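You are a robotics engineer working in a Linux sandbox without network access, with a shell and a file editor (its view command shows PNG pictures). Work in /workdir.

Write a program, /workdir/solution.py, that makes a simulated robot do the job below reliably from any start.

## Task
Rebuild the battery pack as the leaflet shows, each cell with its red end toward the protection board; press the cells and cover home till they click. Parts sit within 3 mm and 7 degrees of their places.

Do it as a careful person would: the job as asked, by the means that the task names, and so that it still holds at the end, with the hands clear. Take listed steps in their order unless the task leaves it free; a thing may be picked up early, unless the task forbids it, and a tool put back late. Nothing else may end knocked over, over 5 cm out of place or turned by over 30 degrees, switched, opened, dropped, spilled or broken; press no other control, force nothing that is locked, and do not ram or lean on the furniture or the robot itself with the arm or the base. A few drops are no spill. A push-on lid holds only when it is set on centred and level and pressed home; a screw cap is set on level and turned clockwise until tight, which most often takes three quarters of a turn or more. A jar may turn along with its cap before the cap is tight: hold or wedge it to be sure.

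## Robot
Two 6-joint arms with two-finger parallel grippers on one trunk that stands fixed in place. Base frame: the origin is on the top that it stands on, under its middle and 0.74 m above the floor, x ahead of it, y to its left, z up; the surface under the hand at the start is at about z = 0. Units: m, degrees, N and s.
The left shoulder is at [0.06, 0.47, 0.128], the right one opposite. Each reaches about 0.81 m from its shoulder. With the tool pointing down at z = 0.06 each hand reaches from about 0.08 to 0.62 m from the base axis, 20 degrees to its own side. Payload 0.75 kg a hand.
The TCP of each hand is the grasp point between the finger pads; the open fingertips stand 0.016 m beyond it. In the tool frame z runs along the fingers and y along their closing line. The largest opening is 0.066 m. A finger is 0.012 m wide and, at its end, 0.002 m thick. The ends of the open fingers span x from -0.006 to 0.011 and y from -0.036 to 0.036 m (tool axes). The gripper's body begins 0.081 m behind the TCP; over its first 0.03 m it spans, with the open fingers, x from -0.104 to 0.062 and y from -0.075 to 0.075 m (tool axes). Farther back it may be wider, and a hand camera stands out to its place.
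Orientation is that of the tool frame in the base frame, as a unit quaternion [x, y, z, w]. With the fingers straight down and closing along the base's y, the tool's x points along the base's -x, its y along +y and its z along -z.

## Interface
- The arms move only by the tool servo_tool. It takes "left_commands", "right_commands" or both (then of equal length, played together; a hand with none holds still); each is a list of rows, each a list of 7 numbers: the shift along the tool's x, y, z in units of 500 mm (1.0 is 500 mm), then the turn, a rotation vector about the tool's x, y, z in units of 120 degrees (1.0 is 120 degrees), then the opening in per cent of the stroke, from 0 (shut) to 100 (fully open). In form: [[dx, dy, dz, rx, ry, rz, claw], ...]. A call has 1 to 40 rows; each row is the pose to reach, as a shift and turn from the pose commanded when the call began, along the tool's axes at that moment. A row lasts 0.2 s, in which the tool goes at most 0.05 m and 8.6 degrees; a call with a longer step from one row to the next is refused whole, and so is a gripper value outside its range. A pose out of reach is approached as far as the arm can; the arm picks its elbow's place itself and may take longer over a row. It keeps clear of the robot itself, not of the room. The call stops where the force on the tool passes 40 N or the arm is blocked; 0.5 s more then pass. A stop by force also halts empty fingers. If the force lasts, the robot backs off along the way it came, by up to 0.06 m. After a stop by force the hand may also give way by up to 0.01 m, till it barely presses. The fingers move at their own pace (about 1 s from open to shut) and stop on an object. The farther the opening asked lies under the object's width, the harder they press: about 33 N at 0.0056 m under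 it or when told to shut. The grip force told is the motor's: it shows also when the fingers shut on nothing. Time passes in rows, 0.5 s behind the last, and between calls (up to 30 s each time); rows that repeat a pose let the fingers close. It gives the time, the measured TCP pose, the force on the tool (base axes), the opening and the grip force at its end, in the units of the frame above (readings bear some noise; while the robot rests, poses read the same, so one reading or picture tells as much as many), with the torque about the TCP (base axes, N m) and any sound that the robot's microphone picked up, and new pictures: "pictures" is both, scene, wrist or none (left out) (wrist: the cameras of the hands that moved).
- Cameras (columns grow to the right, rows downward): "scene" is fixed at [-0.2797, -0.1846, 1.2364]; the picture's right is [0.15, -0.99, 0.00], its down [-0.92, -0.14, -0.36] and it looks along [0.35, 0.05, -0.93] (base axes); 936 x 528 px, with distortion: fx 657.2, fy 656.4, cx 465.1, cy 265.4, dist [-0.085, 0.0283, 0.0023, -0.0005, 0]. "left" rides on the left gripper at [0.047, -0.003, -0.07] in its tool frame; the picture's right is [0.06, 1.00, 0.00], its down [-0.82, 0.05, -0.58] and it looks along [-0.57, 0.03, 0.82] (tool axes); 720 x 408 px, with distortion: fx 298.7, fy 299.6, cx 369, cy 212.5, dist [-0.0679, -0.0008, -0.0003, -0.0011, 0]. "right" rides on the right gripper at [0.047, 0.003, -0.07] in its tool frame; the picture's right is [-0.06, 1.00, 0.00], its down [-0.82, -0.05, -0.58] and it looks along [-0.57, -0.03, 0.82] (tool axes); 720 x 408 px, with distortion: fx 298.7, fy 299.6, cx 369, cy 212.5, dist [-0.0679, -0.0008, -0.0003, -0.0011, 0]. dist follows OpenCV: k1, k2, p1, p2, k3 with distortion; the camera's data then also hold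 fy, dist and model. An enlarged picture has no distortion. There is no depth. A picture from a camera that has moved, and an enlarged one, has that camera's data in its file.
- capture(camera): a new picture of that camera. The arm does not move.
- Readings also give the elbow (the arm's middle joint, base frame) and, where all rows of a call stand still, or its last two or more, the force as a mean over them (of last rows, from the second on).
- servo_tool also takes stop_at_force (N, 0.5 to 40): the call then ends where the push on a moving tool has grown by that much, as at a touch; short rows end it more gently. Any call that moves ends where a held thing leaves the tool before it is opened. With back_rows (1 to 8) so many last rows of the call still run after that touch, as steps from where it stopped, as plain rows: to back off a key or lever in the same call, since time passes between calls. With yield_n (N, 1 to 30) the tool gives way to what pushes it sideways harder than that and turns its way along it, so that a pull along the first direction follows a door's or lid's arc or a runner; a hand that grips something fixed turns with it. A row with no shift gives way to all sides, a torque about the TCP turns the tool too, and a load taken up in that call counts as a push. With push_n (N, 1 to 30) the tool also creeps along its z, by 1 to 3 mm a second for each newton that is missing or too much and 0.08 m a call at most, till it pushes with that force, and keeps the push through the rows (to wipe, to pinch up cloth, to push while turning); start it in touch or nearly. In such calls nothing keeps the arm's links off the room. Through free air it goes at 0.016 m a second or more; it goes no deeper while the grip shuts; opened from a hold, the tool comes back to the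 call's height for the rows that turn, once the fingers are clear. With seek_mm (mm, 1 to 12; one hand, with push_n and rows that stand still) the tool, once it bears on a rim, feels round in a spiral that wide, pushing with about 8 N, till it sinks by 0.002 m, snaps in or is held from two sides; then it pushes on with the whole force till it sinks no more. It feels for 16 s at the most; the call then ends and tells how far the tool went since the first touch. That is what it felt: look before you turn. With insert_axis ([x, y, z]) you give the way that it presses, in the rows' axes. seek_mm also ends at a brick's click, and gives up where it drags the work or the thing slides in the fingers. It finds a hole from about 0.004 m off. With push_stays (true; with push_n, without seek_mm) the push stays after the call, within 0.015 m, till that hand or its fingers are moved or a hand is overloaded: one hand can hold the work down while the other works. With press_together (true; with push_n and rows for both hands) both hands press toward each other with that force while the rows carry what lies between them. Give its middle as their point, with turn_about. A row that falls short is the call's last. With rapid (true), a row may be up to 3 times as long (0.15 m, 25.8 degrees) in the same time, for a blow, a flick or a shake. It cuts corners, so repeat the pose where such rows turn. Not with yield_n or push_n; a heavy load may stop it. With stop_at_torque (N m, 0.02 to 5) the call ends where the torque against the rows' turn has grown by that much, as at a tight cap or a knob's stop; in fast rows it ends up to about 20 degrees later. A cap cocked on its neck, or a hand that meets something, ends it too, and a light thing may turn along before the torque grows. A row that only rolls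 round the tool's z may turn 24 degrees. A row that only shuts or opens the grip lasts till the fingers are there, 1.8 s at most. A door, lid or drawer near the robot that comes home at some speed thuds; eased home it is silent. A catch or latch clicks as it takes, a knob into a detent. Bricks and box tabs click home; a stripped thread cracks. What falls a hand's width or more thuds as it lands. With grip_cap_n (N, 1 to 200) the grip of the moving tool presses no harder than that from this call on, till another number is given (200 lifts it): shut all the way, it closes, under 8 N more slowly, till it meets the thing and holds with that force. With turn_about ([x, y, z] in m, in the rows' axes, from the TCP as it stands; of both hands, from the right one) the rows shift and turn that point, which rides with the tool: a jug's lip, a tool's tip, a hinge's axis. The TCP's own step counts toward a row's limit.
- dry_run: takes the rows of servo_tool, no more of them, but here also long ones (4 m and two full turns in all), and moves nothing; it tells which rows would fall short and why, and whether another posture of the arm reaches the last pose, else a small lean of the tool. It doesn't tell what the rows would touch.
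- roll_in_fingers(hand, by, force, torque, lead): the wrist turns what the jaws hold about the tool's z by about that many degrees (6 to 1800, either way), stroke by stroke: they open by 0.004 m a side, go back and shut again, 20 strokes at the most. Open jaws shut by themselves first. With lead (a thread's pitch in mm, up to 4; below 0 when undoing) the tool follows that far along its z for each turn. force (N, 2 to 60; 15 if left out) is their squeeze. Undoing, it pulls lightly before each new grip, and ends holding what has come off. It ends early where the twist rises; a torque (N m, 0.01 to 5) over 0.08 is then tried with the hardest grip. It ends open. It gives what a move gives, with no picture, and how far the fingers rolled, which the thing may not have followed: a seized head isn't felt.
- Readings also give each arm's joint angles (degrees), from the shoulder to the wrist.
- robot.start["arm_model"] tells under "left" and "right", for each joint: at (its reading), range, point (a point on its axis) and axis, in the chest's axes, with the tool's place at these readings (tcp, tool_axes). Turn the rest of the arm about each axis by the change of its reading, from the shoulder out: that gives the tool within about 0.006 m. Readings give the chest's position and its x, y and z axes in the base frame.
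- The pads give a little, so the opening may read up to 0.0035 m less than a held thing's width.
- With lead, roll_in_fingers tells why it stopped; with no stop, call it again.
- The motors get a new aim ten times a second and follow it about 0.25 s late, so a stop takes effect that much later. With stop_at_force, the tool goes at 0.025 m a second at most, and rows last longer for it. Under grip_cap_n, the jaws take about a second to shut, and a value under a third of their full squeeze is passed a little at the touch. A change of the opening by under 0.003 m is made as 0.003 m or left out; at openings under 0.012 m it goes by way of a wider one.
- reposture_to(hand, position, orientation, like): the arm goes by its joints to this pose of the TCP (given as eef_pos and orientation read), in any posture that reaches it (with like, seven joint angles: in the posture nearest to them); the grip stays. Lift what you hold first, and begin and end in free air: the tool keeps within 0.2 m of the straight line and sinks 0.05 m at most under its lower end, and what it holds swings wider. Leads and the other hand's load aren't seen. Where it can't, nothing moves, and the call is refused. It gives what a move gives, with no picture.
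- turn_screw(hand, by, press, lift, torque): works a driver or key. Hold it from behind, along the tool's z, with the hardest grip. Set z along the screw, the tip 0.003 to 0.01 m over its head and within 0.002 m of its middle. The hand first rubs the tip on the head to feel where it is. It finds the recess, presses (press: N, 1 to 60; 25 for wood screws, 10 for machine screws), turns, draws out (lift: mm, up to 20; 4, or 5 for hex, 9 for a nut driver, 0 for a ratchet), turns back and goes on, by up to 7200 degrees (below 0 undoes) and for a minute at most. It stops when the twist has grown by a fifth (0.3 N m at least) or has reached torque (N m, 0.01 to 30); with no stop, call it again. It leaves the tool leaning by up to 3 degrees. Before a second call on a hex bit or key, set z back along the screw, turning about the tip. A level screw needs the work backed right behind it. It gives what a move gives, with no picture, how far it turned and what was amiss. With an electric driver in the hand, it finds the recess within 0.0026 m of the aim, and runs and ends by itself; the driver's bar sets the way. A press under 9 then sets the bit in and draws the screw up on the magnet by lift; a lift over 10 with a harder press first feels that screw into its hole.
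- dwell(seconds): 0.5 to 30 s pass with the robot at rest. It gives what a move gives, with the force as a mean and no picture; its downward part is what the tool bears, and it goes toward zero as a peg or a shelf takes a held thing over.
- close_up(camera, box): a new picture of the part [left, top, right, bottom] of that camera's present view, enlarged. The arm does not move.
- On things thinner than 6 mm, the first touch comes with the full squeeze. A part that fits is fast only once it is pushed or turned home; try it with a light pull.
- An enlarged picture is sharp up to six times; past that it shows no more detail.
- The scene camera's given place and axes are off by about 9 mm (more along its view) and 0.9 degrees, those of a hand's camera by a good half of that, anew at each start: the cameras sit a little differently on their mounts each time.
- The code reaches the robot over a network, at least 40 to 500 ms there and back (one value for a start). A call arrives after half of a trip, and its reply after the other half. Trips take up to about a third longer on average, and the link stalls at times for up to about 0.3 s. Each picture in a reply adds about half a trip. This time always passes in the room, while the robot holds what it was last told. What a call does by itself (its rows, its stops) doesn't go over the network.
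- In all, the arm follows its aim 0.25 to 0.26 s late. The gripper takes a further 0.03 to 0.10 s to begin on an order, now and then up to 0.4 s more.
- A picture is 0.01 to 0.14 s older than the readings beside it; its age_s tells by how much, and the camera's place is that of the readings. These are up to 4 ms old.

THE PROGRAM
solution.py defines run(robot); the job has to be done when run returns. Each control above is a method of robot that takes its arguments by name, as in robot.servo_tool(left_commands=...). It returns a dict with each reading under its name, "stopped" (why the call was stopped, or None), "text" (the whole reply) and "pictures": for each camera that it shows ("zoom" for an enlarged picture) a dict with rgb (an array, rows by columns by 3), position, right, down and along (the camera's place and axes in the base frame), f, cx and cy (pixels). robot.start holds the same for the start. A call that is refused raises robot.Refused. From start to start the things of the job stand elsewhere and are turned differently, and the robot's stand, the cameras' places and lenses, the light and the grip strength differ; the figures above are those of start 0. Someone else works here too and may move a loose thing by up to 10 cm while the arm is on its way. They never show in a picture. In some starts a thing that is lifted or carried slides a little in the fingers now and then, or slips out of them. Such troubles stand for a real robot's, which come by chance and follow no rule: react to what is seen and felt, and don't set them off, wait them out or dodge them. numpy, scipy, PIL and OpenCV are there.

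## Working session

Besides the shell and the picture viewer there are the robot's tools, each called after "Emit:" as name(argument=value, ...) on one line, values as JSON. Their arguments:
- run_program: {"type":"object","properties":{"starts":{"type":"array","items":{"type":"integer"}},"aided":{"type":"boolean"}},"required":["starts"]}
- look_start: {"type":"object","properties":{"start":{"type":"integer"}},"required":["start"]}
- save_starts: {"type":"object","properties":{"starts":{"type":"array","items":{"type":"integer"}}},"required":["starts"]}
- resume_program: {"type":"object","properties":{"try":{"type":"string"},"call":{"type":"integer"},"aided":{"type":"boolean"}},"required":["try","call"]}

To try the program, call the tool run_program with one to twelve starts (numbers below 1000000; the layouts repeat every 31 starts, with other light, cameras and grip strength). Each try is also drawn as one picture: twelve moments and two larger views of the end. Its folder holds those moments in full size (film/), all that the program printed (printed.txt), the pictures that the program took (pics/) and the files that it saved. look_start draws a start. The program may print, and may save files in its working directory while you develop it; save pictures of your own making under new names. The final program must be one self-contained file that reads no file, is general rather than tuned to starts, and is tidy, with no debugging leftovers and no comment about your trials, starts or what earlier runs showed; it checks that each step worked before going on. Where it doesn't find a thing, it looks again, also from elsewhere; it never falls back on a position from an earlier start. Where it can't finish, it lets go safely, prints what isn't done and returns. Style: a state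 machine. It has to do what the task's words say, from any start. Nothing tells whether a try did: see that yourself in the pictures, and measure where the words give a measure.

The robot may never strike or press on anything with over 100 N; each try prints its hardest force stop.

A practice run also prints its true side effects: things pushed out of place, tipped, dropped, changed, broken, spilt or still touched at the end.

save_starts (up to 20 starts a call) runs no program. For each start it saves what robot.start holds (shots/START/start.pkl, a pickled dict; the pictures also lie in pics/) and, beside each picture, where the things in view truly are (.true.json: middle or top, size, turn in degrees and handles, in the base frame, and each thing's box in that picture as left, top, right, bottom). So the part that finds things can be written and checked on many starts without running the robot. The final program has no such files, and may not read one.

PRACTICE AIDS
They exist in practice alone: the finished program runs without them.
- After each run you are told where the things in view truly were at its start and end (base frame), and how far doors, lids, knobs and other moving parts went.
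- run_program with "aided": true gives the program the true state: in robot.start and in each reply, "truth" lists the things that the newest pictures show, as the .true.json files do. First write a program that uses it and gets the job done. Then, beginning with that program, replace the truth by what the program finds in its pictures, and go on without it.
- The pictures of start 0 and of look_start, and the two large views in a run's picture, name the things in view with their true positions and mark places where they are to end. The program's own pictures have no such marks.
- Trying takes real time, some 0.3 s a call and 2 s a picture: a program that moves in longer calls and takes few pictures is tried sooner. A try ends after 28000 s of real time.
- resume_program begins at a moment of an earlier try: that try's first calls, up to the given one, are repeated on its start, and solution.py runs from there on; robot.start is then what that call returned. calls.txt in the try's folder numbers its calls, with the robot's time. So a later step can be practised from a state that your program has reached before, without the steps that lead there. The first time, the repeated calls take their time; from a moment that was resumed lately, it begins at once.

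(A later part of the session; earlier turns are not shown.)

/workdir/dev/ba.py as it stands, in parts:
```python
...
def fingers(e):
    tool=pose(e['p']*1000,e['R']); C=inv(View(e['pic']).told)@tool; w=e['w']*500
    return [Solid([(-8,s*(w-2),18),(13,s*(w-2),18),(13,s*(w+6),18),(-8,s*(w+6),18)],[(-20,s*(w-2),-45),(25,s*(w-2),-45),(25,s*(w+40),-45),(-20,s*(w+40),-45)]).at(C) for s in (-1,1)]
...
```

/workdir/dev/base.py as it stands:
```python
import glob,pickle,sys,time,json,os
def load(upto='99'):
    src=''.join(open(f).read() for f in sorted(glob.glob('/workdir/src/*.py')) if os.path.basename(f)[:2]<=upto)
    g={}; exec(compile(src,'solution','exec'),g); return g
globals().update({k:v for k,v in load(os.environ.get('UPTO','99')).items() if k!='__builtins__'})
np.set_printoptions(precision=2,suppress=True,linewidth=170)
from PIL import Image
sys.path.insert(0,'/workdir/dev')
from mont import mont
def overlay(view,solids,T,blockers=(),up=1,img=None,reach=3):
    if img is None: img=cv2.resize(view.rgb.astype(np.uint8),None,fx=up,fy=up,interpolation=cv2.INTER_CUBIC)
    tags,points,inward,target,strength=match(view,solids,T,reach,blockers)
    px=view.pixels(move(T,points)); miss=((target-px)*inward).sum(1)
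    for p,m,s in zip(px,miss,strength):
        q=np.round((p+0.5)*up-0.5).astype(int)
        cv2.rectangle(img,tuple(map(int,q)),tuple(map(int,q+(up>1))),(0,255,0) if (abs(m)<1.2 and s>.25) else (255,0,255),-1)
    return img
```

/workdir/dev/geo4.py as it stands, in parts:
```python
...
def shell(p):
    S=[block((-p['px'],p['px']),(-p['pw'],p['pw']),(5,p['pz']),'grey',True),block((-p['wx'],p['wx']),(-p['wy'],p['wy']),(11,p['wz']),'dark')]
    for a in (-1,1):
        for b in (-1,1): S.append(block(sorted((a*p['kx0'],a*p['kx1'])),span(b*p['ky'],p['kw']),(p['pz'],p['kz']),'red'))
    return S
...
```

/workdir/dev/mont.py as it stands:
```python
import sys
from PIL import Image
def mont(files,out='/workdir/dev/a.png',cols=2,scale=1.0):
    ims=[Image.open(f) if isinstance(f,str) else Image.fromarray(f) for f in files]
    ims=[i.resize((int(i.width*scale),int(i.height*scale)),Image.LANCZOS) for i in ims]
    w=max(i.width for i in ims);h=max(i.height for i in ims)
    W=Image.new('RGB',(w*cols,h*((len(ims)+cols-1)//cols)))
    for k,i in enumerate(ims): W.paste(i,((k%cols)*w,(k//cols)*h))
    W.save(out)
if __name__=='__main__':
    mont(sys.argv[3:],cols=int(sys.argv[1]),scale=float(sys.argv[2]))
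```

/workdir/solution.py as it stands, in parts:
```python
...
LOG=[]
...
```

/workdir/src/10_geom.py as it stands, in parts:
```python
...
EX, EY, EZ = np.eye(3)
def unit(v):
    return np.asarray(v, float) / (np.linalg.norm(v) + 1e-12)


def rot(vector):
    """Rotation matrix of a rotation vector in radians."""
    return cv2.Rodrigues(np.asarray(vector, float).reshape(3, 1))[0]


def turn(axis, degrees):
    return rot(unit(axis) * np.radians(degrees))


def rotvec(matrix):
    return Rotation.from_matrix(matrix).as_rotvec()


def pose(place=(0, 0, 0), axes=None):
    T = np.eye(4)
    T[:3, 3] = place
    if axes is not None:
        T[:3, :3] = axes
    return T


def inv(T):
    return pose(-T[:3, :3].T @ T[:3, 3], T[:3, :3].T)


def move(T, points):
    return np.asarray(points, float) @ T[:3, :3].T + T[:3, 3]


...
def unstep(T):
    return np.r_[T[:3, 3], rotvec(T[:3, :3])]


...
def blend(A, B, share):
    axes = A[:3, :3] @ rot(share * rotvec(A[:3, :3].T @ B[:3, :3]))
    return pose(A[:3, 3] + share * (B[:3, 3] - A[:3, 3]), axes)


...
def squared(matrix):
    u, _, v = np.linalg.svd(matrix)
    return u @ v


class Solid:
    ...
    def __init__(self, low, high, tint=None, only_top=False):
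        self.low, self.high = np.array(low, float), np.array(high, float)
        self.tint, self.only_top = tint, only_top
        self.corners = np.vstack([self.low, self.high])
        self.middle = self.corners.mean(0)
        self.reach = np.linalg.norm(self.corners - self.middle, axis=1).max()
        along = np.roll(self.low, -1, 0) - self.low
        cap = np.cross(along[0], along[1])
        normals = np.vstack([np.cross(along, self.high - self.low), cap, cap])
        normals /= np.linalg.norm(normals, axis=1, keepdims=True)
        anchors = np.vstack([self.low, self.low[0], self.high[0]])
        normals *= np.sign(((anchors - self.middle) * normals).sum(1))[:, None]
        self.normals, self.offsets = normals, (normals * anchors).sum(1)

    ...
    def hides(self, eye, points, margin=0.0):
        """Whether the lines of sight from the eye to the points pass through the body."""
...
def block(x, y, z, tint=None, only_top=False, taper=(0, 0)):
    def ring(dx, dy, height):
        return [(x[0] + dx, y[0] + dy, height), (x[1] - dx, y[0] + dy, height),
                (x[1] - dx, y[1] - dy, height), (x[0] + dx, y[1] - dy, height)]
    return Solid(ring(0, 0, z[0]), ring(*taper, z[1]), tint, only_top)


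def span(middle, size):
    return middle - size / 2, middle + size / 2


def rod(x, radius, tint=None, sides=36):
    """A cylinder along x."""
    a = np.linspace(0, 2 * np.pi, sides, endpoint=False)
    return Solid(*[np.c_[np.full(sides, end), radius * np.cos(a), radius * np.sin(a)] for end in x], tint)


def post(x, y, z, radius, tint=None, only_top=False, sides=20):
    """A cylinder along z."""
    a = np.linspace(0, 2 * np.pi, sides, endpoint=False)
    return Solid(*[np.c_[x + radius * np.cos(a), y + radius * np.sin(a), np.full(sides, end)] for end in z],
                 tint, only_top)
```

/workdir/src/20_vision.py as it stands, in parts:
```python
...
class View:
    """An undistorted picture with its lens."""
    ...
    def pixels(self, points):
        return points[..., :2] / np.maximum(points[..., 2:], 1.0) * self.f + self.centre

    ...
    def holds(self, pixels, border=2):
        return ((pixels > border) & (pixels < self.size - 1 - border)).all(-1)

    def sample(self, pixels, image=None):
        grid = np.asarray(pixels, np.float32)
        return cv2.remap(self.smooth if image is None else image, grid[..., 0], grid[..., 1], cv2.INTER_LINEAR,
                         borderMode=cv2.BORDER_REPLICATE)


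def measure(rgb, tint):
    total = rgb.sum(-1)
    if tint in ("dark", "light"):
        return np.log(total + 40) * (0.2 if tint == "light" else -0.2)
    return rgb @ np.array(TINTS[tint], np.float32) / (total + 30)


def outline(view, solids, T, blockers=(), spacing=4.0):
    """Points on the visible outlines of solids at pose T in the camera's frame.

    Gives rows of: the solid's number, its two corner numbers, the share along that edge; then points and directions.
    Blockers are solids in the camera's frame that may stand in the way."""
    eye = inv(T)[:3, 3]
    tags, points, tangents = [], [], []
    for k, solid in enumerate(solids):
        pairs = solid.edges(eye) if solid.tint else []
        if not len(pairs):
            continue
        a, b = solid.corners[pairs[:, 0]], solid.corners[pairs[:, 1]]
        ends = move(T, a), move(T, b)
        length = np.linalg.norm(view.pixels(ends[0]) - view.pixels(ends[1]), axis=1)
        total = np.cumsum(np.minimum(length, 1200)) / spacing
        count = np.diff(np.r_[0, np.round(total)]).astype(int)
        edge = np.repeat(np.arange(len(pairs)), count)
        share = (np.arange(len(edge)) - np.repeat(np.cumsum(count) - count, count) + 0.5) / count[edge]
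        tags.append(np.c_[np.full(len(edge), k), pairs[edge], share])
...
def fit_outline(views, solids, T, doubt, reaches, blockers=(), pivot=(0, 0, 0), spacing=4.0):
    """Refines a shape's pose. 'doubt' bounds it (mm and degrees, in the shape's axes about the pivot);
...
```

View /workdir/dev/a.png

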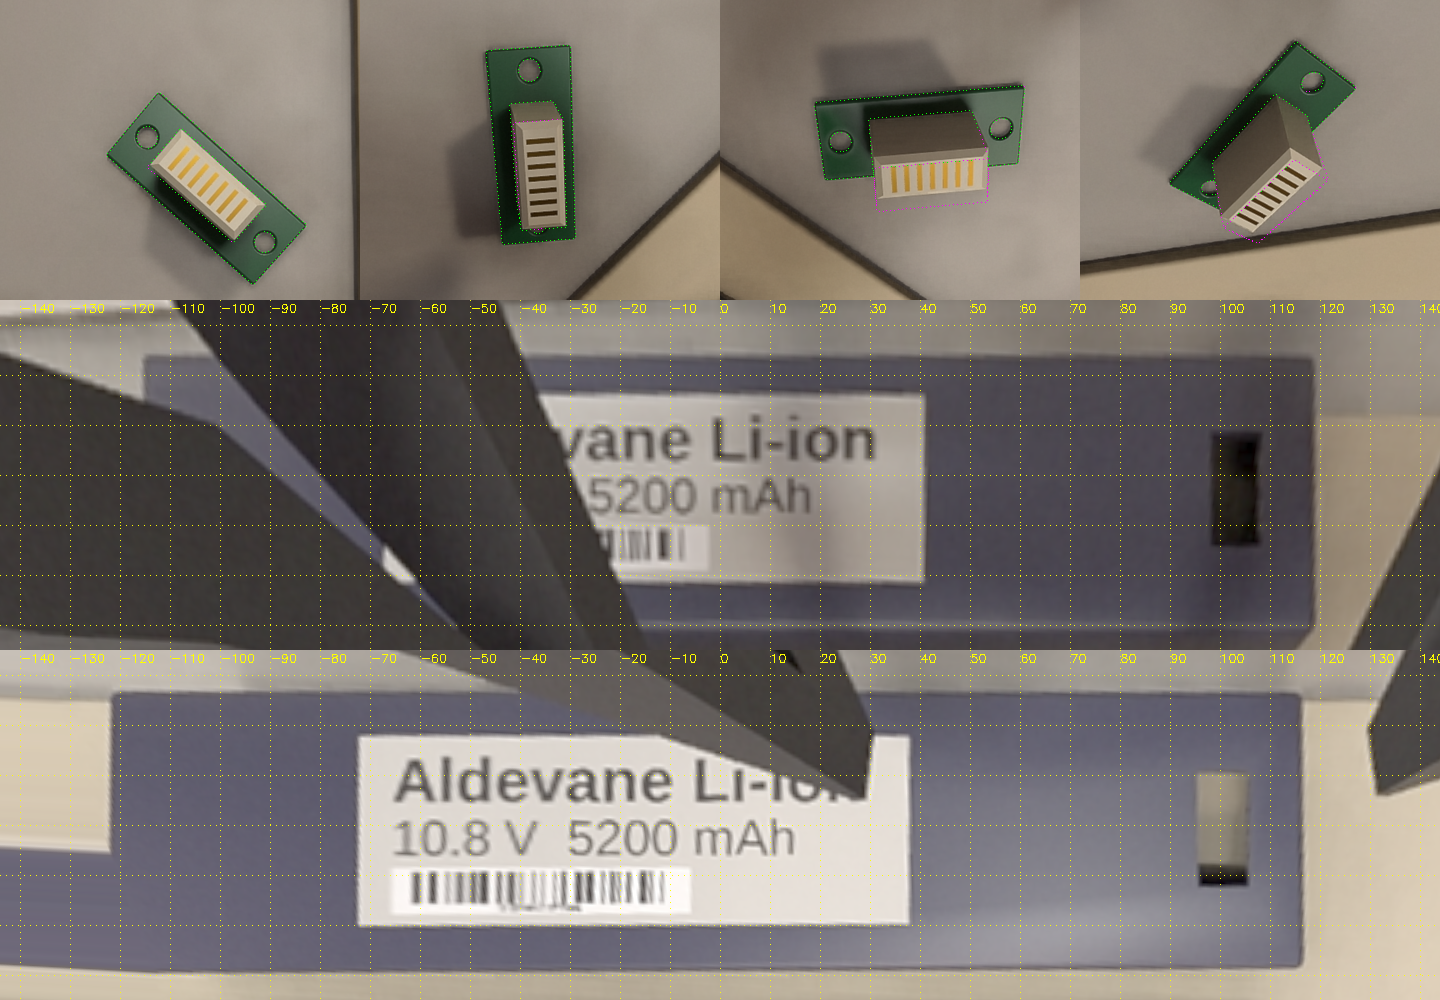

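```bash
cd /workdir
cat > src/15_shapes.py <<'E'
# ---------------------------------------------------------------- the parts
# The work frame is the shell's: x toward the protection board, z up from the table.

BOARD_TOP = 5.0
CELL_RADIUS = 9.0
SLOT_X = (56.0, -13.0, -82.0)
ROW_Y = 15.0
PCB_SEAT = pose((104.2, 0, 18.5), turn(EZ, 90))
COVER_SEAT = pose((0, 0, 19.0))
SIDES = (-1, 1)

CELL = [rod((-32.5, 21.5), CELL_RADIUS, "green"), rod((21.5, 32.5), CELL_RADIUS, "red")]
PCB = [block((-22, 22), (-9, 9), (0, 1.6), "green"),
       block((-11, 11), (-4.85, 4.85), (1.6, 19.3)),
       *[post(side * 17.5, 0, (1.6, 1.7), 2.36, "red", True) for side in SIDES]]
COVER = [block((-121, 121), (-28.9, 28.9), (0, 17.8), "dark"),
         block((-71, 42), (-19, 19), (17.8, 18), "light", True)]
JIG = [block((-136, 136), (-41.8, 41.8), (BOARD_TOP, 14.1), "grey", True),
       block((-121.2, 121.2), (-28.7, 28.7), (14.1, 19.1), "dark"),
       *[block(sorted((a * 121, a * 132.2)), span(b * 14.1, 15.8), (14.1, 17.7), "red")
         for a in SIDES for b in SIDES]]
FITTINGS = [solid for x in SLOT_X for side in SIDES for solid in (
    block(span(x + 13.1, 9.5), span(side * ROW_Y, 9.5), (16.8, 16.9), "red", True),
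    block(span(x + 34.6, 3.3), span(side * ROW_Y, 13.4), (16.9, 31), "red"))]
CLIPS = [block(span(x + side * 23, 7), (-5.7, 5.7), (17, 27)) for x in SLOT_X for side in SIDES]


E
python3 - <<'E'
import re
p='/workdir/src/20_vision.py'; s=open(p).read()
s=s.replace('''    for k, solid in enumerate(solids):
        keep &= ~(solid.hides(eye, points, -0.05) & (tags[:, 0] != k))
''','''    for k, solid in enumerate(solids):
        if not solid.hollow:
            keep &= ~(solid.hides(eye, points, -0.05) & (tags[:, 0] != k))
''')
s+='''def tint_maps(image, solids, blur):
    return {tint: cv2.GaussianBlur(measure(image, tint).astype(np.float32), (0, 0), blur)
            for tint in {s.tint for s in solids} if tint}


def probes(view, solids, T, width, blockers=(), spacing=8.0):
    """Outline points with the image offset that leads 'width' mm inward from each, and their tints."""
    tags, points, tangents = outline(view, solids, T, blockers, spacing)
    owner = tags[:, 0].astype(int)
    seen = move(T, points)
    here = view.pixels(seen)
    along = view.pixels(move(T, points + 0.1 * tangents)) - here
    inward = along[:, ::-1] * (1, -1) / (np.linalg.norm(along, axis=1, keepdims=True) + 1e-12)
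    middles = np.array([s.high.mean(0) if s.only_top else s.middle for s in solids])
    inward *= np.sign(((view.pixels(move(T, middles))[owner] - here) * inward).sum(1))[:, None]
    return points, inward * np.maximum(width * view.f / seen[:, 2:], 1.2), np.array([s.tint for s in solids])[owner]


def slide(view, solids, T, shifts, turns=(0,), lifts=(0,), pitch=2.0, blockers=(), pivot=(0, 0, 0)):
    """Tries a shape at a grid of places round T (in its own x and y, up to 'shifts' mm) and gives the best."""
    pixel = view.f / max(np.linalg.norm(move(T, pivot)), 60)
    points, inward, tints = probes(view, solids, T, 0.8 * pitch, blockers, max(3 * pixel, 4))
    if len(points) < 10:
        return T
    maps = tint_maps(view.rgb, solids, max(0.45 * pitch * pixel, 0.6))
    grid = np.stack(np.meshgrid(*[np.arange(-s, s + 0.01, pitch) for s in shifts], [0.0]), -1).reshape(-1, 3)
    best = (-np.inf, T)
    for angle in turns:
        for lift in lifts:
            base = T @ pose(np.add(pivot, (0, 0, lift)), turn(EZ, angle)) @ pose(np.negative(pivot))
            at = view.pixels(move(base, points)[None] + (grid @ base[:3, :3].T)[:, None])
            score = np.zeros(len(grid))
            for tint in set(tints):
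                mine = tints == tint
                rise = (view.sample(at[:, mine] + inward[mine], maps[tint])
                        - view.sample(at[:, mine] - inward[mine], maps[tint]))
                score += (np.clip(rise, -0.05, 0.15) * view.holds(at[:, mine])).sum(1)
            if score.max() > best[0]:
                best = (score.max(), base @ pose(grid[score.argmax()]))
    return best[1]


'''
open(p,'w').write(s)
p='/workdir/src/10_geom.py'; s=open(p).read()
s=s.replace("        self.tint, self.only_top = tint, only_top\n","        self.tint, self.only_top, self.hollow = tint, only_top, False\n")
open(p,'w').write(s)
E
cat > src/30_kin.py <<'E'
# ---------------------------------------------------------------- arm kinematics

MOVING = [0, 1, 3, 4, 5, 6]


class Chain:
    """The six joints of an arm, as the robot's model tells them. Angles in degrees, places in the base frame."""

    def __init__(self, model, start):
        chest = pose(np.array(start["chest position"]) * 1000, squared(np.array(start["chest axes"], float).T))
        self.zero = np.array(model["at"], float)[MOVING]
        self.limits = np.array(model["range"], float)[MOVING]
        self.points = move(chest, np.array(model["point"])[MOVING] * 1000)
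        self.axes = np.array([chest[:3, :3] @ unit(model["axis"][k]) for k in MOVING])
        self.tool = chest @ pose(np.array(model["tcp"]) * 1000, squared(np.array(model["tool_axes"], float).T))

    def frames(self, q):
        """The tool's pose, and each joint's point and axis."""
        R, t = np.eye(3), np.zeros(3)
        points, axes = np.empty((6, 3)), np.empty((6, 3))
        for k, angle in enumerate(np.radians(q - self.zero)):
            points[k], axes[k] = R @ self.points[k] + t, R @ self.axes[k]
            R = R @ rot(self.axes[k] * angle)
            t = points[k] - R @ self.points[k]
        return pose(t, R) @ self.tool, points, axes

    def at(self, q):
        return self.frames(q)[0]

    def jacobian(self, q):
        """The tool's pose, and its shift (mm) and turn (radians) per degree of each joint."""
        T, points, axes = self.frames(q)
        return T, np.vstack([np.cross(axes, T[:3, 3] - points).T, axes.T]) * np.pi / 180

    def solve(self, T, seed):
        """Joint angles near the seed that reach a pose, whatever their limits; None where it is out of reach."""
        q = np.array(seed, float)
        weight = np.array([1, 1, 1, 200, 200, 200.0])
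        for _ in range(25):
            now, J = self.jacobian(q)
            miss = np.r_[T[:3, 3] - now[:3, 3], cv2.Rodrigues(T[:3, :3] @ now[:3, :3].T)[0].ravel()] * weight
            if np.abs(miss).max() < 0.02:
                return q
            J = J * weight[:, None]
            change = np.linalg.solve(J.T @ J + 1e-3 * np.eye(6), J.T @ miss)
            q += change * min(1.0, 35 / np.abs(change[:5]).max(initial=1e-9))
        return None

    def room(self, q):
        """Degrees left to the nearest joint limit."""
        return min((q - self.limits[:, 0]).min(), (self.limits[:, 1] - q).min())


E
cat > dev/t1.py <<'E'
from base import *
L=pickle.load(open('runs/005_start5/log.pkl','rb'))+pickle.load(open('runs/004_start5/log.pkl','rb'))
st=pickle.load(open('shots/5/start.pkl','rb')); ch=Chain(st['arm_model']['right'],st)
for e in L[::5]:
    T=pose(e['p']*1000,e['R']); q=e['q'][MOVING]; t=time.time(); q2=ch.solve(T,ch.zero)
    print(unstep(inv(ch.at(q))@T)*[1,1,1,57,57,57],q2-q,round(time.time()-t,4), unstep(inv(T)@View(e['pic']).told)[:3])
E
python3 dev/t1.py
```

```text
[ 0.35  0.16  0.05 -0.05 -0.01 -0.03] [ 0.04 -0.05  0.06  0.04 -0.06  0.  ] 0.0015 [ 47.8    3.12 -70.27]
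[ 0.39 -0.22  0.39  0.03  0.15  0.  ] [-0.01 -0.09  0.25  0.12 -0.07 -0.02] 0.0014 [ 48.17   2.65 -70.38]
[ 0.08  0.   -0.39 -0.09  0.01  0.1 ] [ 0.   -0.09  0.03  0.04 -0.02  0.07] 0.001 [ 47.82   2.72 -70.53]
[ 0.24 -0.   -0.24  0.02 -0.03  0.08] [-0.02 -0.07  0.08  0.   -0.03  0.06] 0.0009 [ 47.35   3.38 -70.78]
[-0.23  0.02 -0.43 -0.01  0.01  0.09] [-0.03 -0.06 -0.   -0.01  0.06  0.07] 0.0009 [ 47.2    2.04 -70.33]
[ 0.14 -0.24  0.32  0.    0.01  0.08] [ 0.   -0.29  0.63 -0.02 -0.31 -0.02] 0.0012 [ 48.01   2.78 -70.83]
[-0.06  0.34  0.09  0.04 -0.01  0.06] [-0.01 -0.09  0.1   0.02 -0.05  0.04] 0.0009 [ 47.3    3.48 -70.26]
[ 0.19 -0.03 -0.15  0.03  0.04 -0.  ] [ 0.01  0.   -0.03  0.02  0.07  0.  ] 0.0009 [ 47.2    3.8  -70.34]
[ 0.17  0.18 -0.06  0.01 -0.03 -0.04] [ 0.01 -0.06  0.07  0.01 -0.04 -0.04] 0.0009 [ 47.23   3.3  -70.49]
```

```bash
cd /workdir; cat > dev/exp2.py <<'E'
import pickle
np.set_printoptions(precision=2,suppress=True,linewidth=160)
DOWN=np.diag([-1.,1,-1]); LOG=[]; MOV=[]
class XArm:
    def __init__(s,robot,side):
        s.r=robot;s.side=side;s.ch=Chain(robot.start['arm_model'][side],robot.start);s.upd(robot.start);s.c=s.ch.zero.copy();s.claw=100
    def upd(s,r):
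        s.last=r; s.T=pose(np.array(r[s.side+'_eef_pos'])*1e3,Rotation.from_quat(r[s.side+'_orientation']).as_matrix()); s.q=np.array(r[s.side+'_joint angles'])[MOVING]; s.w=r[s.side+'_gripper_width']*1e3
    def goq(s,q,hold=0,v=35,tag='',n=1,**k):
        A=s.ch.at(s.c);d,a=gap(A,s.ch.at(q)); n=int(max(n,np.ceil(d/v),np.ceil(a/7)))
        rows=[list(unstep(inv(A)@s.ch.at(s.c+(q-s.c)*(i+1)/n))*([1/500]*3+[57.29578/120]*3))+[s.claw] for i in range(n)]
        rows+=[rows[-1]]*hold
        r=s.r.servo_tool(**{s.side+'_commands':rows},**k); q0=s.q; s.upd(r); s.c=q
        MOV.append(dict(side=s.side,tag=tag,c=q,q=s.q,q0=q0,T=s.T,F=r[s.side+'_ft_force'],M=r[s.side+'_moment']))
        extra=[l for l in r['text'].split('\n') if not l.startswith(('left','right','time','chest'))]
        if r['stopped'] or extra: print(s.side,tag,r['stopped'],extra)
    def go(s,T,**k):
        q=s.c
        for f in (.25,.5,.75,1): q=s.ch.solve(blend(s.ch.at(s.c),T,f),q) if q is not None else None
        if q is None or s.ch.room(q)<3: print('skip',T[:3,3]); return False
        s.goq(q,**k); return True
    def snap(s,name,box=(0,0,720,408)):
        r=s.r.close_up(camera=s.side,box=list(box)); LOG.append(dict(name=name,side=s.side,pic=r['pictures']['zoom'],T=s.T,q=s.q,c=s.c,w=s.w,F=s.last[s.side+'_ft_force']))
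def tool(p,yaw,pitch=0,lean=0): return pose(p,turn(EZ,yaw)@turn(EY,pitch)@turn(EX,lean)@DOWN)
def run(robot):
    sh=[t for t in robot.start['truth'] if t['name']=='battery shell'][0]['centre']; sx,sy=sh[0]*1e3,sh[1]*1e3
    arms=[XArm(robot,s) for s in ('right','left')]; rng=np.random.default_rng(0)
    for A,g in zip(arms,(-1,1)):
        A.go(pose(A.T[:3,3]+[-30,0,30],A.T[:3,:3])); A.go(tool((270,g*480,250),0))
    r=robot.close_up(camera='scene',box=[0,0,936,528]); LOG.append(dict(name='scene',side='scene',pic=r['pictures']['zoom']))
    for A,g in zip(arms,(-1,1)):
        A.go(tool((sx-20,g*300,200),0))
        k=0
        for dx,dy,z,yaw,pitch,lean in [(0,g*100,160,0,15,0),(0,0,150,0,0,0),(-80,0,100,0,0,0),(-80,g*150,90,-g*30,0,0),(0,g*200,90,-g*80,0,0),(15,g*80,60,-g*90,0,0),(-15,0,60,-g*90,0,0),(15,-g*60,60,-g*90,0,0),(60,0,80,-g*90,0,15*g),(0,0,80,-g*90,-20,0),(0,0,80,-g*90,20,0),(0,0,110,0,0,0),(0,0,60,g*90,0,0),(0,-g*100,70,g*90,0,0),(0,0,70,0,0,0),(0,-104,60,0,0,0)]:
            if A.go(tool((sx+dx,sy+dy,z),yaw,pitch,lean),tag='big',hold=1): A.snap(f'{A.side}{k}')
            k+=1
        A.go(tool((sx,sy,80),0)); A.go(tool((sx,sy,70),-g*90),hold=1); c0=A.c.copy()
        for i,a in enumerate([0.5,1,1.5,2,1.7,1.4,1.1,.8,.5,.2,-.1,-.4,-.7,-.4,-.1,.2,.5,.8,1.1]):
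            A.goq(c0+a*np.array([1,-1,1,1,1,1]),tag='wig',hold=1)
            if i%2==1 or i==18: A.snap(f'{A.side}w{i}',(120,0,600,272))
        A.go(tool((sx,sy,120),0))
        for c in (100,40,15,0):
            A.claw=c; A.goq(A.c,hold=2); A.snap(f'{A.side}f{c}',(220,100,520,270))
        A.claw=100
        A.go(tool((sx-20,g*300,200),0)); A.go(tool((270,g*480,250),0))
    pickle.dump((LOG,MOV,(sx,sy)),open('log.pkl','wb'))
E
cat src/*.py dev/exp2.py > solution.py
```

```text
(no output)
```

Emit:
run_program(starts=[2,7,20], aided=true)

```text
start 2: the program ran to its end; ended at 188 s after 149 calls; force stops 0; side effects: none; picture: runs/006_start2/film.png
truly, at the start (base frame, m): green protection board middle [0.296, -0.235, 0.01], turned 77.0 degrees; green cell middle [0.17, 0.124, 0.014], turned -123.0 degrees; green cell middle [0.181, -0.034, 0.014], turned 136.0 degrees; green cell middle [0.187, -0.092, 0.014], turned -4.0 degrees; green cell middle [0.201, -0.15, 0.015], turned 90.0 degrees; green cell middle [0.283, 0.18, 0.015], turned 90.0 degrees; green cell middle [0.358, 0.18, 0.015], turned -90.0 degrees; battery cover middle [0.383, -0.081, 0.014], turned -92.0 degrees; battery shell middle [0.283, 0.0, 0.019], turned -90.0 degrees; beige kit board middle [0.283, 0.0, 0.006], turned -90.0 degrees; battery leaflet middle [0.528, 0.0, 0.133], turned -90.0 degrees; grey tray middle [0.388, 0.375, 0.02], turned -90.0 degrees; yellow cloth middle [0.396, 0.396, 0.023], its own corners [[0.417, 0.285, 0.005], [0.427, 0.399, 0.005], [0.317, 0.472, 0.005], [0.451, 0.364, 0.005]], 21% lying open
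truly, at the end (base frame, m): green protection board middle [0.296, -0.235, 0.01], turned 77.0 degrees; green cell middle [0.17, 0.124, 0.014], turned -123.0 degrees; green cell middle [0.181, -0.034, 0.014], turned 136.0 degrees; green cell middle [0.187, -0.092, 0.014], turned -4.0 degrees; green cell middle [0.201, -0.15, 0.015], turned 90.0 degrees; green cell middle [0.283, 0.18, 0.015], turned 90.0 degrees; green cell middle [0.358, 0.18, 0.015], turned -90.0 degrees; battery cover middle [0.383, -0.081, 0.014], turned -92.0 degrees; yellow cloth middle [0.396, 0.396, 0.023], its own corners [[0.417, 0.285, 0.005], [0.427, 0.399, 0.005], [0.317, 0.472, 0.005], [0.451, 0.364, 0.005]], 21% lying open; grey tray middle [0.388, 0.375, 0.02], turned -90.0 degrees
skip [283. 100.  70.]
skip [ 283. -100.   70.]
skip [ 283. -104.   60.]

start 7: the program ran to its end; ended at 178 s after 145 calls; force stops 0; side effects: none; picture: runs/006_start7/film.png
truly, at the start (base frame, m): green protection board middle [0.285, -0.326, 0.01], turned 91.0 degrees; green cell middle [0.201, 0.1, 0.015], turned -90.0 degrees; green cell middle [0.153, 0.017, 0.009], turned -89.0 degrees; green cell middle [0.18, -0.109, 0.014], turned 85.0 degrees; green cell middle [0.226, -0.202, 0.014], turned 156.0 degrees; green cell middle [0.265, 0.144, 0.014], turned 113.0 degrees; green cell middle [0.415, 0.155, 0.009], turned 103.0 degrees; battery cover middle [0.383, -0.049, 0.014], turned -93.0 degrees; battery shell middle [0.283, -0.05, 0.019], turned -90.0 degrees; battery leaflet middle [0.528, -0.05, 0.133], turned -90.0 degrees; beige kit board middle [0.283, -0.05, 0.006], turned -90.0 degrees; grey tray middle [0.388, 0.325, 0.02], turned -90.0 degrees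; yellow cloth middle [0.396, 0.346, 0.023], its own corners [[0.417, 0.235, 0.005], [0.427, 0.349, 0.005], [0.317, 0.422, 0.005], [0.451, 0.314, 0.005]], 21% lying open
truly, at the end (base frame, m): green protection board middle [0.285, -0.326, 0.01], turned 91.0 degrees; green cell middle [0.201, 0.1, 0.015], turned -90.0 degrees; green cell middle [0.153, 0.017, 0.009], turned -89.0 degrees; green cell middle [0.18, -0.109, 0.014], turned 85.0 degrees; green cell middle [0.226, -0.202, 0.014], turned 156.0 degrees; green cell middle [0.265, 0.144, 0.014], turned 113.0 degrees; green cell middle [0.415, 0.155, 0.009], turned 103.0 degrees; battery cover middle [0.383, -0.049, 0.014], turned -93.0 degrees; yellow cloth middle [0.396, 0.346, 0.023], its own corners [[0.417, 0.235, 0.005], [0.427, 0.349, 0.005], [0.317, 0.422, 0.005], [0.451, 0.314, 0.005]], 21% lying open; grey tray middle [0.388, 0.325, 0.02], turned -90.0 degrees
skip [283. -50. 150.]
skip [ 298. -110.   60.]
skip [283. -50.  80.]
skip [ 283. -150.   70.]
skip [ 283. -154.   60.]

start 20: the program ran to its end; ended at 166 s after 149 calls; force stops 0; side effects: none; picture: runs/006_start20/film.png
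truly, at the start (base frame, m): green protection board middle [0.253, -0.246, 0.01], turned -105.0 degrees; green cell middle [0.151, 0.15, 0.015], turned -90.0 degrees; green cell middle [0.122, 0.057, 0.014], turned -42.0 degrees; green cell middle [0.126, -0.057, 0.014], turned 169.0 degrees; green cell middle [0.151, -0.15, 0.015], turned 90.0 degrees; green cell middle [0.233, 0.18, 0.015], turned 90.0 degrees; green cell middle [0.333, 0.185, 0.014], turned -168.0 degrees; battery cover middle [0.321, -0.02, 0.014], turned -90.0 degrees; battery shell middle [0.233, 0.0, 0.019], turned -90.0 degrees; beige kit board middle [0.233, 0.0, 0.006], turned -90.0 degrees; battery leaflet middle [0.476, -0.074, 0.133], turned -89.0 degrees; grey tray middle [0.338, 0.375, 0.02], turned -90.0 degrees; yellow cloth middle [0.346, 0.397, 0.023], its own corners [[0.367, 0.285, 0.005], [0.377, 0.399, 0.005], [0.267, 0.472, 0.005], [0.401, 0.364, 0.005]], 21% lying open
truly, at the end (base frame, m): green protection board middle [0.253, -0.246, 0.01], turned -105.0 degrees; green cell middle [0.151, 0.15, 0.015], turned -90.0 degrees; green cell middle [0.122, 0.057, 0.014], turned -42.0 degrees; green cell middle [0.126, -0.057, 0.014], turned 169.0 degrees; green cell middle [0.151, -0.15, 0.015], turned 90.0 degrees; green cell middle [0.233, 0.18, 0.015], turned 90.0 degrees; green cell middle [0.333, 0.185, 0.014], turned -168.0 degrees; battery cover middle [0.321, -0.02, 0.014], turned -90.0 degrees; yellow cloth middle [0.346, 0.397, 0.023], its own corners [[0.367, 0.285, 0.005], [0.377, 0.399, 0.005], [0.267, 0.472, 0.005], [0.401, 0.364, 0.005]], 21% lying open; grey tray middle [0.338, 0.375, 0.02], turned -90.0 degrees
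skip [233. 100.  70.]
skip [ 233. -100.   70.]
skip [ 233. -104.   60.]
```

```bash
cd /workdir; cat > dev/t2.py <<'E'
from base import *
import matplotlib; matplotlib.use('Agg'); import matplotlib.pyplot as plt
fig,ax=plt.subplots(2,6,figsize=(19,7))
for s,c in zip((2,7,20),'rgb'):
    LOG,MOV,sh=pickle.load(open(f'runs/006_start{s}/log.pkl','rb'))
    for i,side in enumerate(('right','left')):
        W=[m for m in MOV if m['side']==side and m['tag']=='wig']
        C=np.array([m['c'] for m in W]);Q=np.array([m['q'] for m in W])
        for j in range(6): ax[i,j].plot(C[:,j]-C[0,j],Q[:,j]-C[0,j],c+'.-'); ax[i,j].grid(True)
        B=[m for m in MOV if m['side']==side and m['tag']=='big']
        E=np.array([m['q']-m['c'] for m in B]); S=np.array([np.sign(m['q']-m['q0'])*(abs(m['q']-m['q0'])>1) for m in B])
        print(s,side,'up',[f"{E[S[:,j]>0,j].mean():.2f}+-{E[S[:,j]>0,j].std():.2f}" for j in range(6)],'\n        down',[f"{E[S[:,j]<0,j].mean():.2f}+-{E[S[:,j]<0,j].std():.2f}" for j in range(6)])
plt.tight_layout(); plt.savefig('dev/a.png',dpi=80)
E
python3 dev/t2.py
```

```text
Traceback (most recent call last):
  File "/workdir/dev/t2.py", line 2, in <module>
    import matplotlib; matplotlib.use('Agg'); import matplotlib.pyplot as plt
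    ^^^^^^^^^^^^^^^^^
ModuleNotFoundError: No module named 'matplotlib'
```

View /workdir/dev/a.png

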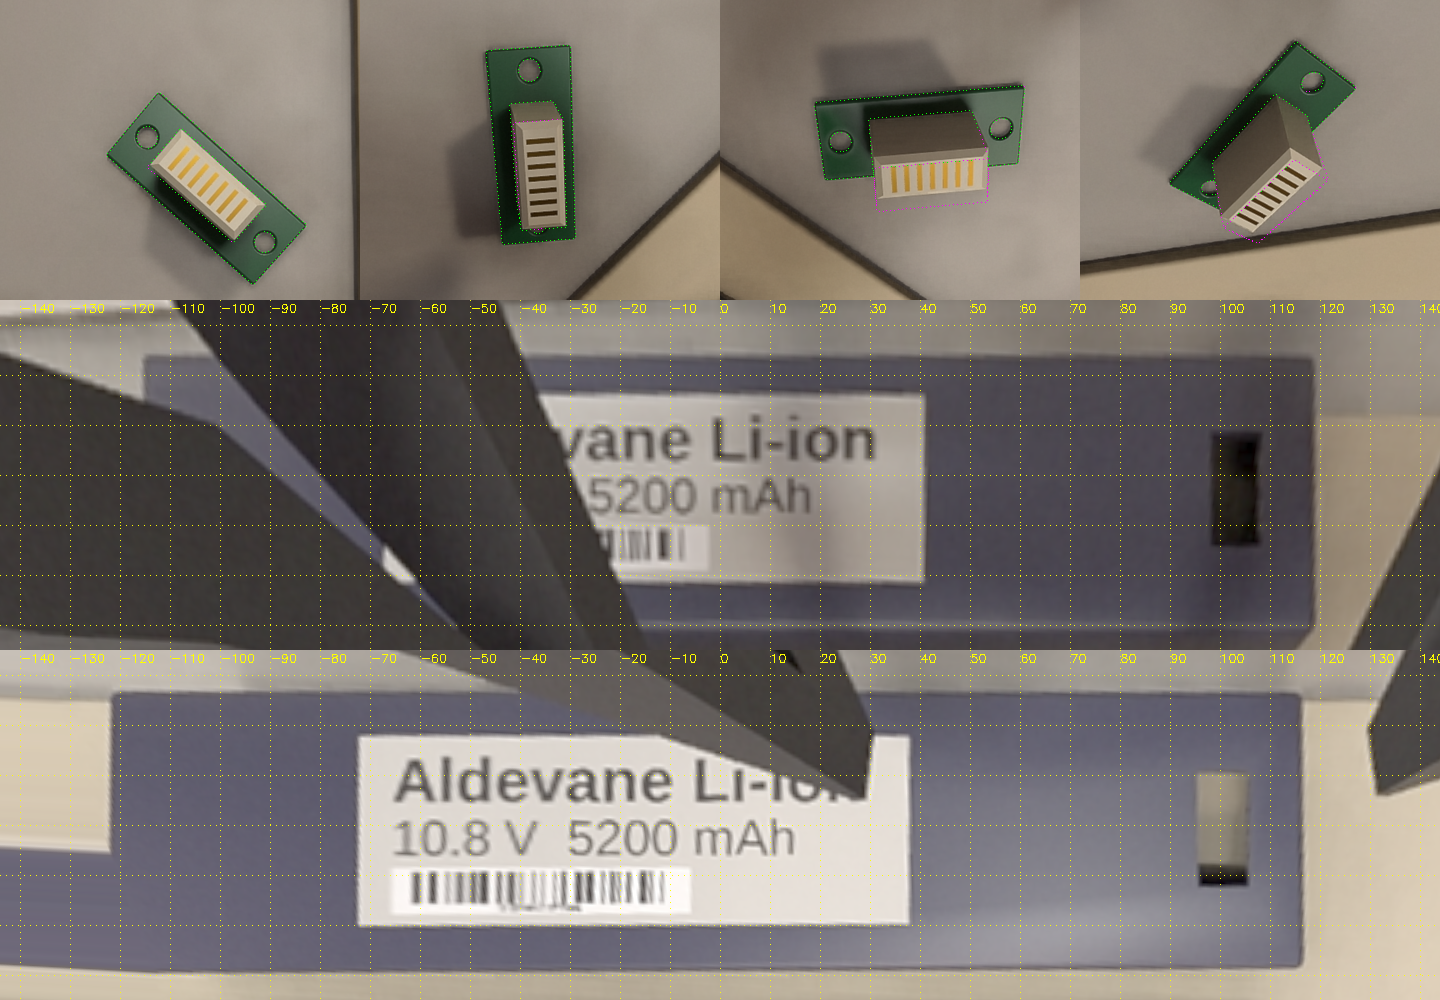

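```bash
cd /workdir; cat > dev/t2.py <<'E'
from ba import *
np.set_printoptions(precision=1)
OUT=[]
for s in (2,7,20):
    LOG,MOV,sh=pickle.load(open(f'runs/006_start{s}/log.pkl','rb'))
    for i,side in enumerate(('right','left')):
        W=[m for m in MOV if m['side']==side and m['tag']=='wig']
        C=np.array([m['c'] for m in W]);Q=np.array([m['q'] for m in W])
        if s==2 and i==0 or s==20 and i==1:
            print('cmd',(C[:,0]-C[0,0]))
            for j in range(6): print(' j',j,(Q[:,j]-C[0,j])*(-1 if j==1 else 1))
        B=[m for m in MOV if m['side']==side and m['tag']=='big']
        E=np.array([m['q']-m['c'] for m in B]); S=np.array([np.sign(m['q']-m['q0'])*(abs(m['q']-m['q0'])>1) for m in B])
        print(s,side,'up/down',' | '.join(f"{E[S[:,j]>0,j].mean():.2f}~{E[S[:,j]>0,j].std():.2f} {E[S[:,j]<0,j].mean():.2f}~{E[S[:,j]<0,j].std():.2f}" for j in range(6)))
    S2B=pose((*sh,0),turn(EZ,-90))
    for e in LOG[1:]:
        if 'f' in e['name'][len(e['side']):]: continue
        v=View(e['pic']); T0=inv(v.told)@S2B; e2=dict(p=e['T'][:3,3]/1e3,R=e['T'][:3,:3],w=e['w']/1e3,pic=e['pic']); bl=fingers(e2)
        c=inv(T0); piv=np.r_[np.clip(c[0,3]+c[0,2]*60,-100,100),0,15]
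        t=time.time()
        T=slide(v,JIG+FITTINGS,T0,(30,30),(-3,0,3),(-12,0,12),3.0,bl,piv)
        f=fit_outline([v],JIG+FITTINGS,T,[15]*3+[5]*3,[6,4,2,1,1],bl,piv,5)
        e['fit']=f; C=S2B@inv(f.T); e['true']=C
        OUT.append(dict(s=s,side=e['side'],name=e['name'],q=e['q'],c=e['c'],T=e['T'],told=v.told,true=C,sup=f.support,firm=f.firmness,S2B=S2B))
        if s==2 and e['side']=='right' or f.support<.7: print(e['name'],f'{f.support:.2f}',f.count,C[:3,3]-v.told[:3,3],np.degrees(rotvec(C[:3,:3]@v.told[:3,:3].T)),round(time.time()-t,2))
pickle.dump(OUT,open('dev/cal.pkl','wb'))
E
python3 dev/t2.py 2>&1 | grep -v -i warn
```

```text
cmd [ 0.   0.5  1.   1.5  1.2  0.9  0.6  0.3  0.  -0.3 -0.6 -0.9 -1.2 -0.9 -0.6 -0.3  0.   0.3  0.6]
 j 0 [-0.2  0.2  0.6  1.2  1.2  1.2  0.7  0.5  0.3 -0.  -0.3 -0.7 -0.9 -0.9 -0.6 -0.5 -0.1  0.2  0.6]
 j 1 [-0.5 -0.4 -0.4  0.6  0.6  0.6  0.6  0.3  0.1 -0.3 -0.6 -0.9 -1.2 -1.2 -1.2 -1.2 -1.2 -1.1 -0.9]
 j 2 [-0.4  0.2  0.5  1.9  1.8  1.1  1.   0.4  0.1 -0.2 -0.5 -0.9 -1.2 -1.3 -0.9 -0.4 -0.4 -0.2  0. ]
 j 3 [-0.9 -0.2  0.3  1.   0.9  0.4  0.3 -0.1 -0.4 -0.7 -0.9 -1.2 -1.4 -1.4 -1.4 -0.9 -0.9 -0.4 -0.3]
 j 4 [ 0.   0.6  1.1  1.   1.1  1.1  0.7  0.5  0.4  0.  -0.3 -0.5 -0.8 -0.4 -0.6 -0.5  0.   0.8  0.7]
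 j 5 [ 0.   0.2  0.4  1.3  1.3  1.3  0.9  0.8  0.6 -0.1 -0.3 -0.5 -0.7 -0.7 -0.4 -0.4 -0.1  0.2  0.4]
2 right up/down -0.08~0.19 0.16~0.24 | 0.31~0.73 1.42~0.41 | -0.83~0.38 -0.49~1.24 | -0.85~0.22 -0.21~0.14 | 0.37~0.71 0.47~0.28 | -0.25~0.18 0.49~0.32
2 left up/down -0.21~0.05 0.28~0.08 | -0.41~0.29 0.90~0.41 | -0.46~0.34 0.29~0.59 | -0.51~0.24 -0.08~0.08 | 0.02~0.35 0.17~0.29 | -0.37~0.12 0.47~0.22
right0 0.93 261 [-4.9 -1.4 -1.8] [ 1.6 -0.4 -0.2] 0.13
right1 0.89 330 [ 0.5 -0.4 -0.1] [1.2 1.2 0. ] 0.16
right2 0.70 149 [-4.6  2.7 -6.1] [ 0.6 -1.  -0.6] 0.09
right3 0.75 150 [-6.8  1.  -7.4] [ 0.8 -1.3 -0.9] 0.09
right4 0.76 236 [-2.7 -3.9 -2.5] [ 1.2  0.4 -0.5] 0.12
right5 0.91 395 [-0.2 -2.5 -2.9] [ 1.1  1.2 -0.5] 0.15
right6 0.90 481 [-1.8 -2.4 -2.3] [ 1.1  0.4 -0.2] 0.17
right7 0.93 446 [ 0.8 -2.4 -2.3] [1.2 1.3 0.1] 0.16
right8 0.89 359 [ 1.  -2.2 -3.9] [ 0.8  1.7 -0.1] 0.14
right9 0.92 746 [-0.1 -2.2 -2.1] [ 1.1  1.  -0.5] 0.25
right10 0.89 411 [ 0.  -2.1 -1.5] [0.8 0.9 0.2] 0.17
right11 0.89 380 [-0.6  2.3 -0.3] [ 0.7  0.9 -0.2] 0.18
right12 0.92 483 [ 2.   1.3 -0.9] [ 0.8  0.7 -0.3] 0.18
right14 0.82 418 [-0.2  1.6 -0.3] [ 0.8  1.  -0.3] 0.17
right15 0.91 352 [-4.   2.9 -3.8] [-0.3 -1.  -0.6] 0.13
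rightw1 0.95 459 [-0.  -1.6 -1.7] [ 0.7  1.2 -0.2] 0.12
rightw3 0.97 398 [-0.8 -2.  -1.8] [ 0.8  0.8 -0.2] 0.11
rightw5 0.96 413 [-0.7 -1.6 -1.6] [ 0.6  0.9 -0.2] 0.11
rightw7 0.97 471 [-0.1 -1.5 -1.5] [ 0.6  1.1 -0.2] 0.13
rightw9 0.98 512 [ 0.5 -1.6 -1.6] [ 0.8  1.4 -0.2] 0.13
rightw11 0.99 522 [ 0.5 -1.7 -1.9] [ 0.7  1.3 -0.2] 0.13
rightw13 0.99 510 [ 0.1 -2.1 -2. ] [ 0.8  1.2 -0.2] 0.13
rightw15 0.99 477 [ 0.3 -1.7 -1.9] [ 0.7  1.3 -0.2] 0.12
rightw17 0.97 448 [-0.2 -1.8 -1.8] [ 0.8  1.1 -0.2] 0.12
rightw18 0.97 439 [-0.3 -1.5 -1.7] [ 0.7  1.1 -0.2] 0.12
7 right up/down -0.00~0.10 0.31~0.16 | 0.13~0.41 1.44~0.29 | -0.30~0.25 0.57~0.67 | -1.26~0.43 -0.78~0.16 | -0.14~0.24 0.22~0.34 | -0.04~0.16 1.08~0.25
7 left up/down -0.10~0.10 0.47~0.17 | -0.32~0.63 0.75~0.64 | -0.47~0.47 0.17~0.99 | -0.40~0.05 -0.31~0.13 | -0.06~0.34 0.20~0.20 | -0.17~0.16 0.37~0.27
right2 0.58 149 [ 5.3  7.6 10.5] [-0.3  1.7  0.3] 0.09
right14 0.60 443 [-5.1  9.6  1.2] [-1.1 -1.6  0.1] 0.17
20 right up/down -1.45~1.05 -1.78~0.33 | 1.31~1.50 2.22~0.66 | -4.66~0.71 -3.91~3.60 | -0.52~0.06 -0.18~0.59 | 3.39~1.92 3.32~0.36 | -1.74~1.13 -1.72~0.36
cmd [ 0.   0.5  1.   1.5  1.2  0.9  0.6  0.3  0.  -0.3 -0.6 -0.9 -1.2 -0.9 -0.6 -0.3  0.   0.3  0.6]
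 j 0 [-2.2 -1.5 -1.  -0.7 -0.7 -0.7 -1.1 -1.3 -1.5 -1.8 -2.3 -2.5 -2.7 -2.7 -2.7 -2.5 -2.2 -1.9 -1.5]
 j 1 [-2.  -1.9 -1.2 -0.8 -0.7 -0.7 -0.7 -0.7 -1.  -1.1 -1.6 -1.6 -2.2 -2.2 -2.2 -2.2 -2.1 -2.1 -1.6]
 j 2 [-4.8 -4.2 -3.5 -3.1 -3.  -3.2 -3.2 -3.8 -4.1 -4.3 -4.8 -4.8 -5.4 -5.4 -5.3 -4.9 -4.8 -4.5 -4. ]
 j 3 [-0.4  0.   0.2  1.   0.6  0.6  0.4  0.  -0.3 -0.6 -0.7 -1.1 -1.6 -1.2 -1.2 -0.8 -0.4  0.   0. ]
 j 4 [3.2 3.6 4.2 4.6 4.5 4.4 3.8 3.8 3.4 2.9 2.9 2.4 2.4 2.5 2.5 2.6 3.1 3.7 3.7]
 j 5 [-1.8 -1.2 -0.7 -0.5 -0.5 -0.6 -0.9 -1.  -1.2 -1.9 -2.4 -2.5 -2.7 -2.7 -2.7 -2.6 -1.9 -1.7 -1.2]
20 left up/down -1.34~0.96 -1.88~0.49 | 0.93~1.56 1.90~0.86 | -4.35~0.99 -3.57~3.72 | -0.38~0.19 -0.37~0.50 | 3.16~1.82 3.18~0.58 | -1.79~0.99 -1.67~0.44
right8 0.69 265 [ 6.8 -8.2  3.2] [0.4 3.9 2.6] 0.12
right14 0.61 492 [-0.7 -2.7 11.8] [-1.5  0.1  3. ] 0.19
left2 0.66 158 [-12.6  10.5   9.8] [-3.2 -1.8 -4.3] 0.09
left10 0.69 324 [ -1.3 -13.7  12.6] [ 2.4 -1.5 -1. ] 0.15
leftw1 0.65 471 [  3.  -10.4  13.9] [ 3.5 -0.3 -1. ] 0.13
leftw17 0.67 462 [ 3.4 -9.9 13.8] [ 3.4 -0.3 -1.2] 0.12
leftw18 0.65 471 [  2.9 -10.6  14.2] [ 3.5 -0.3 -1. ] 0.13
```

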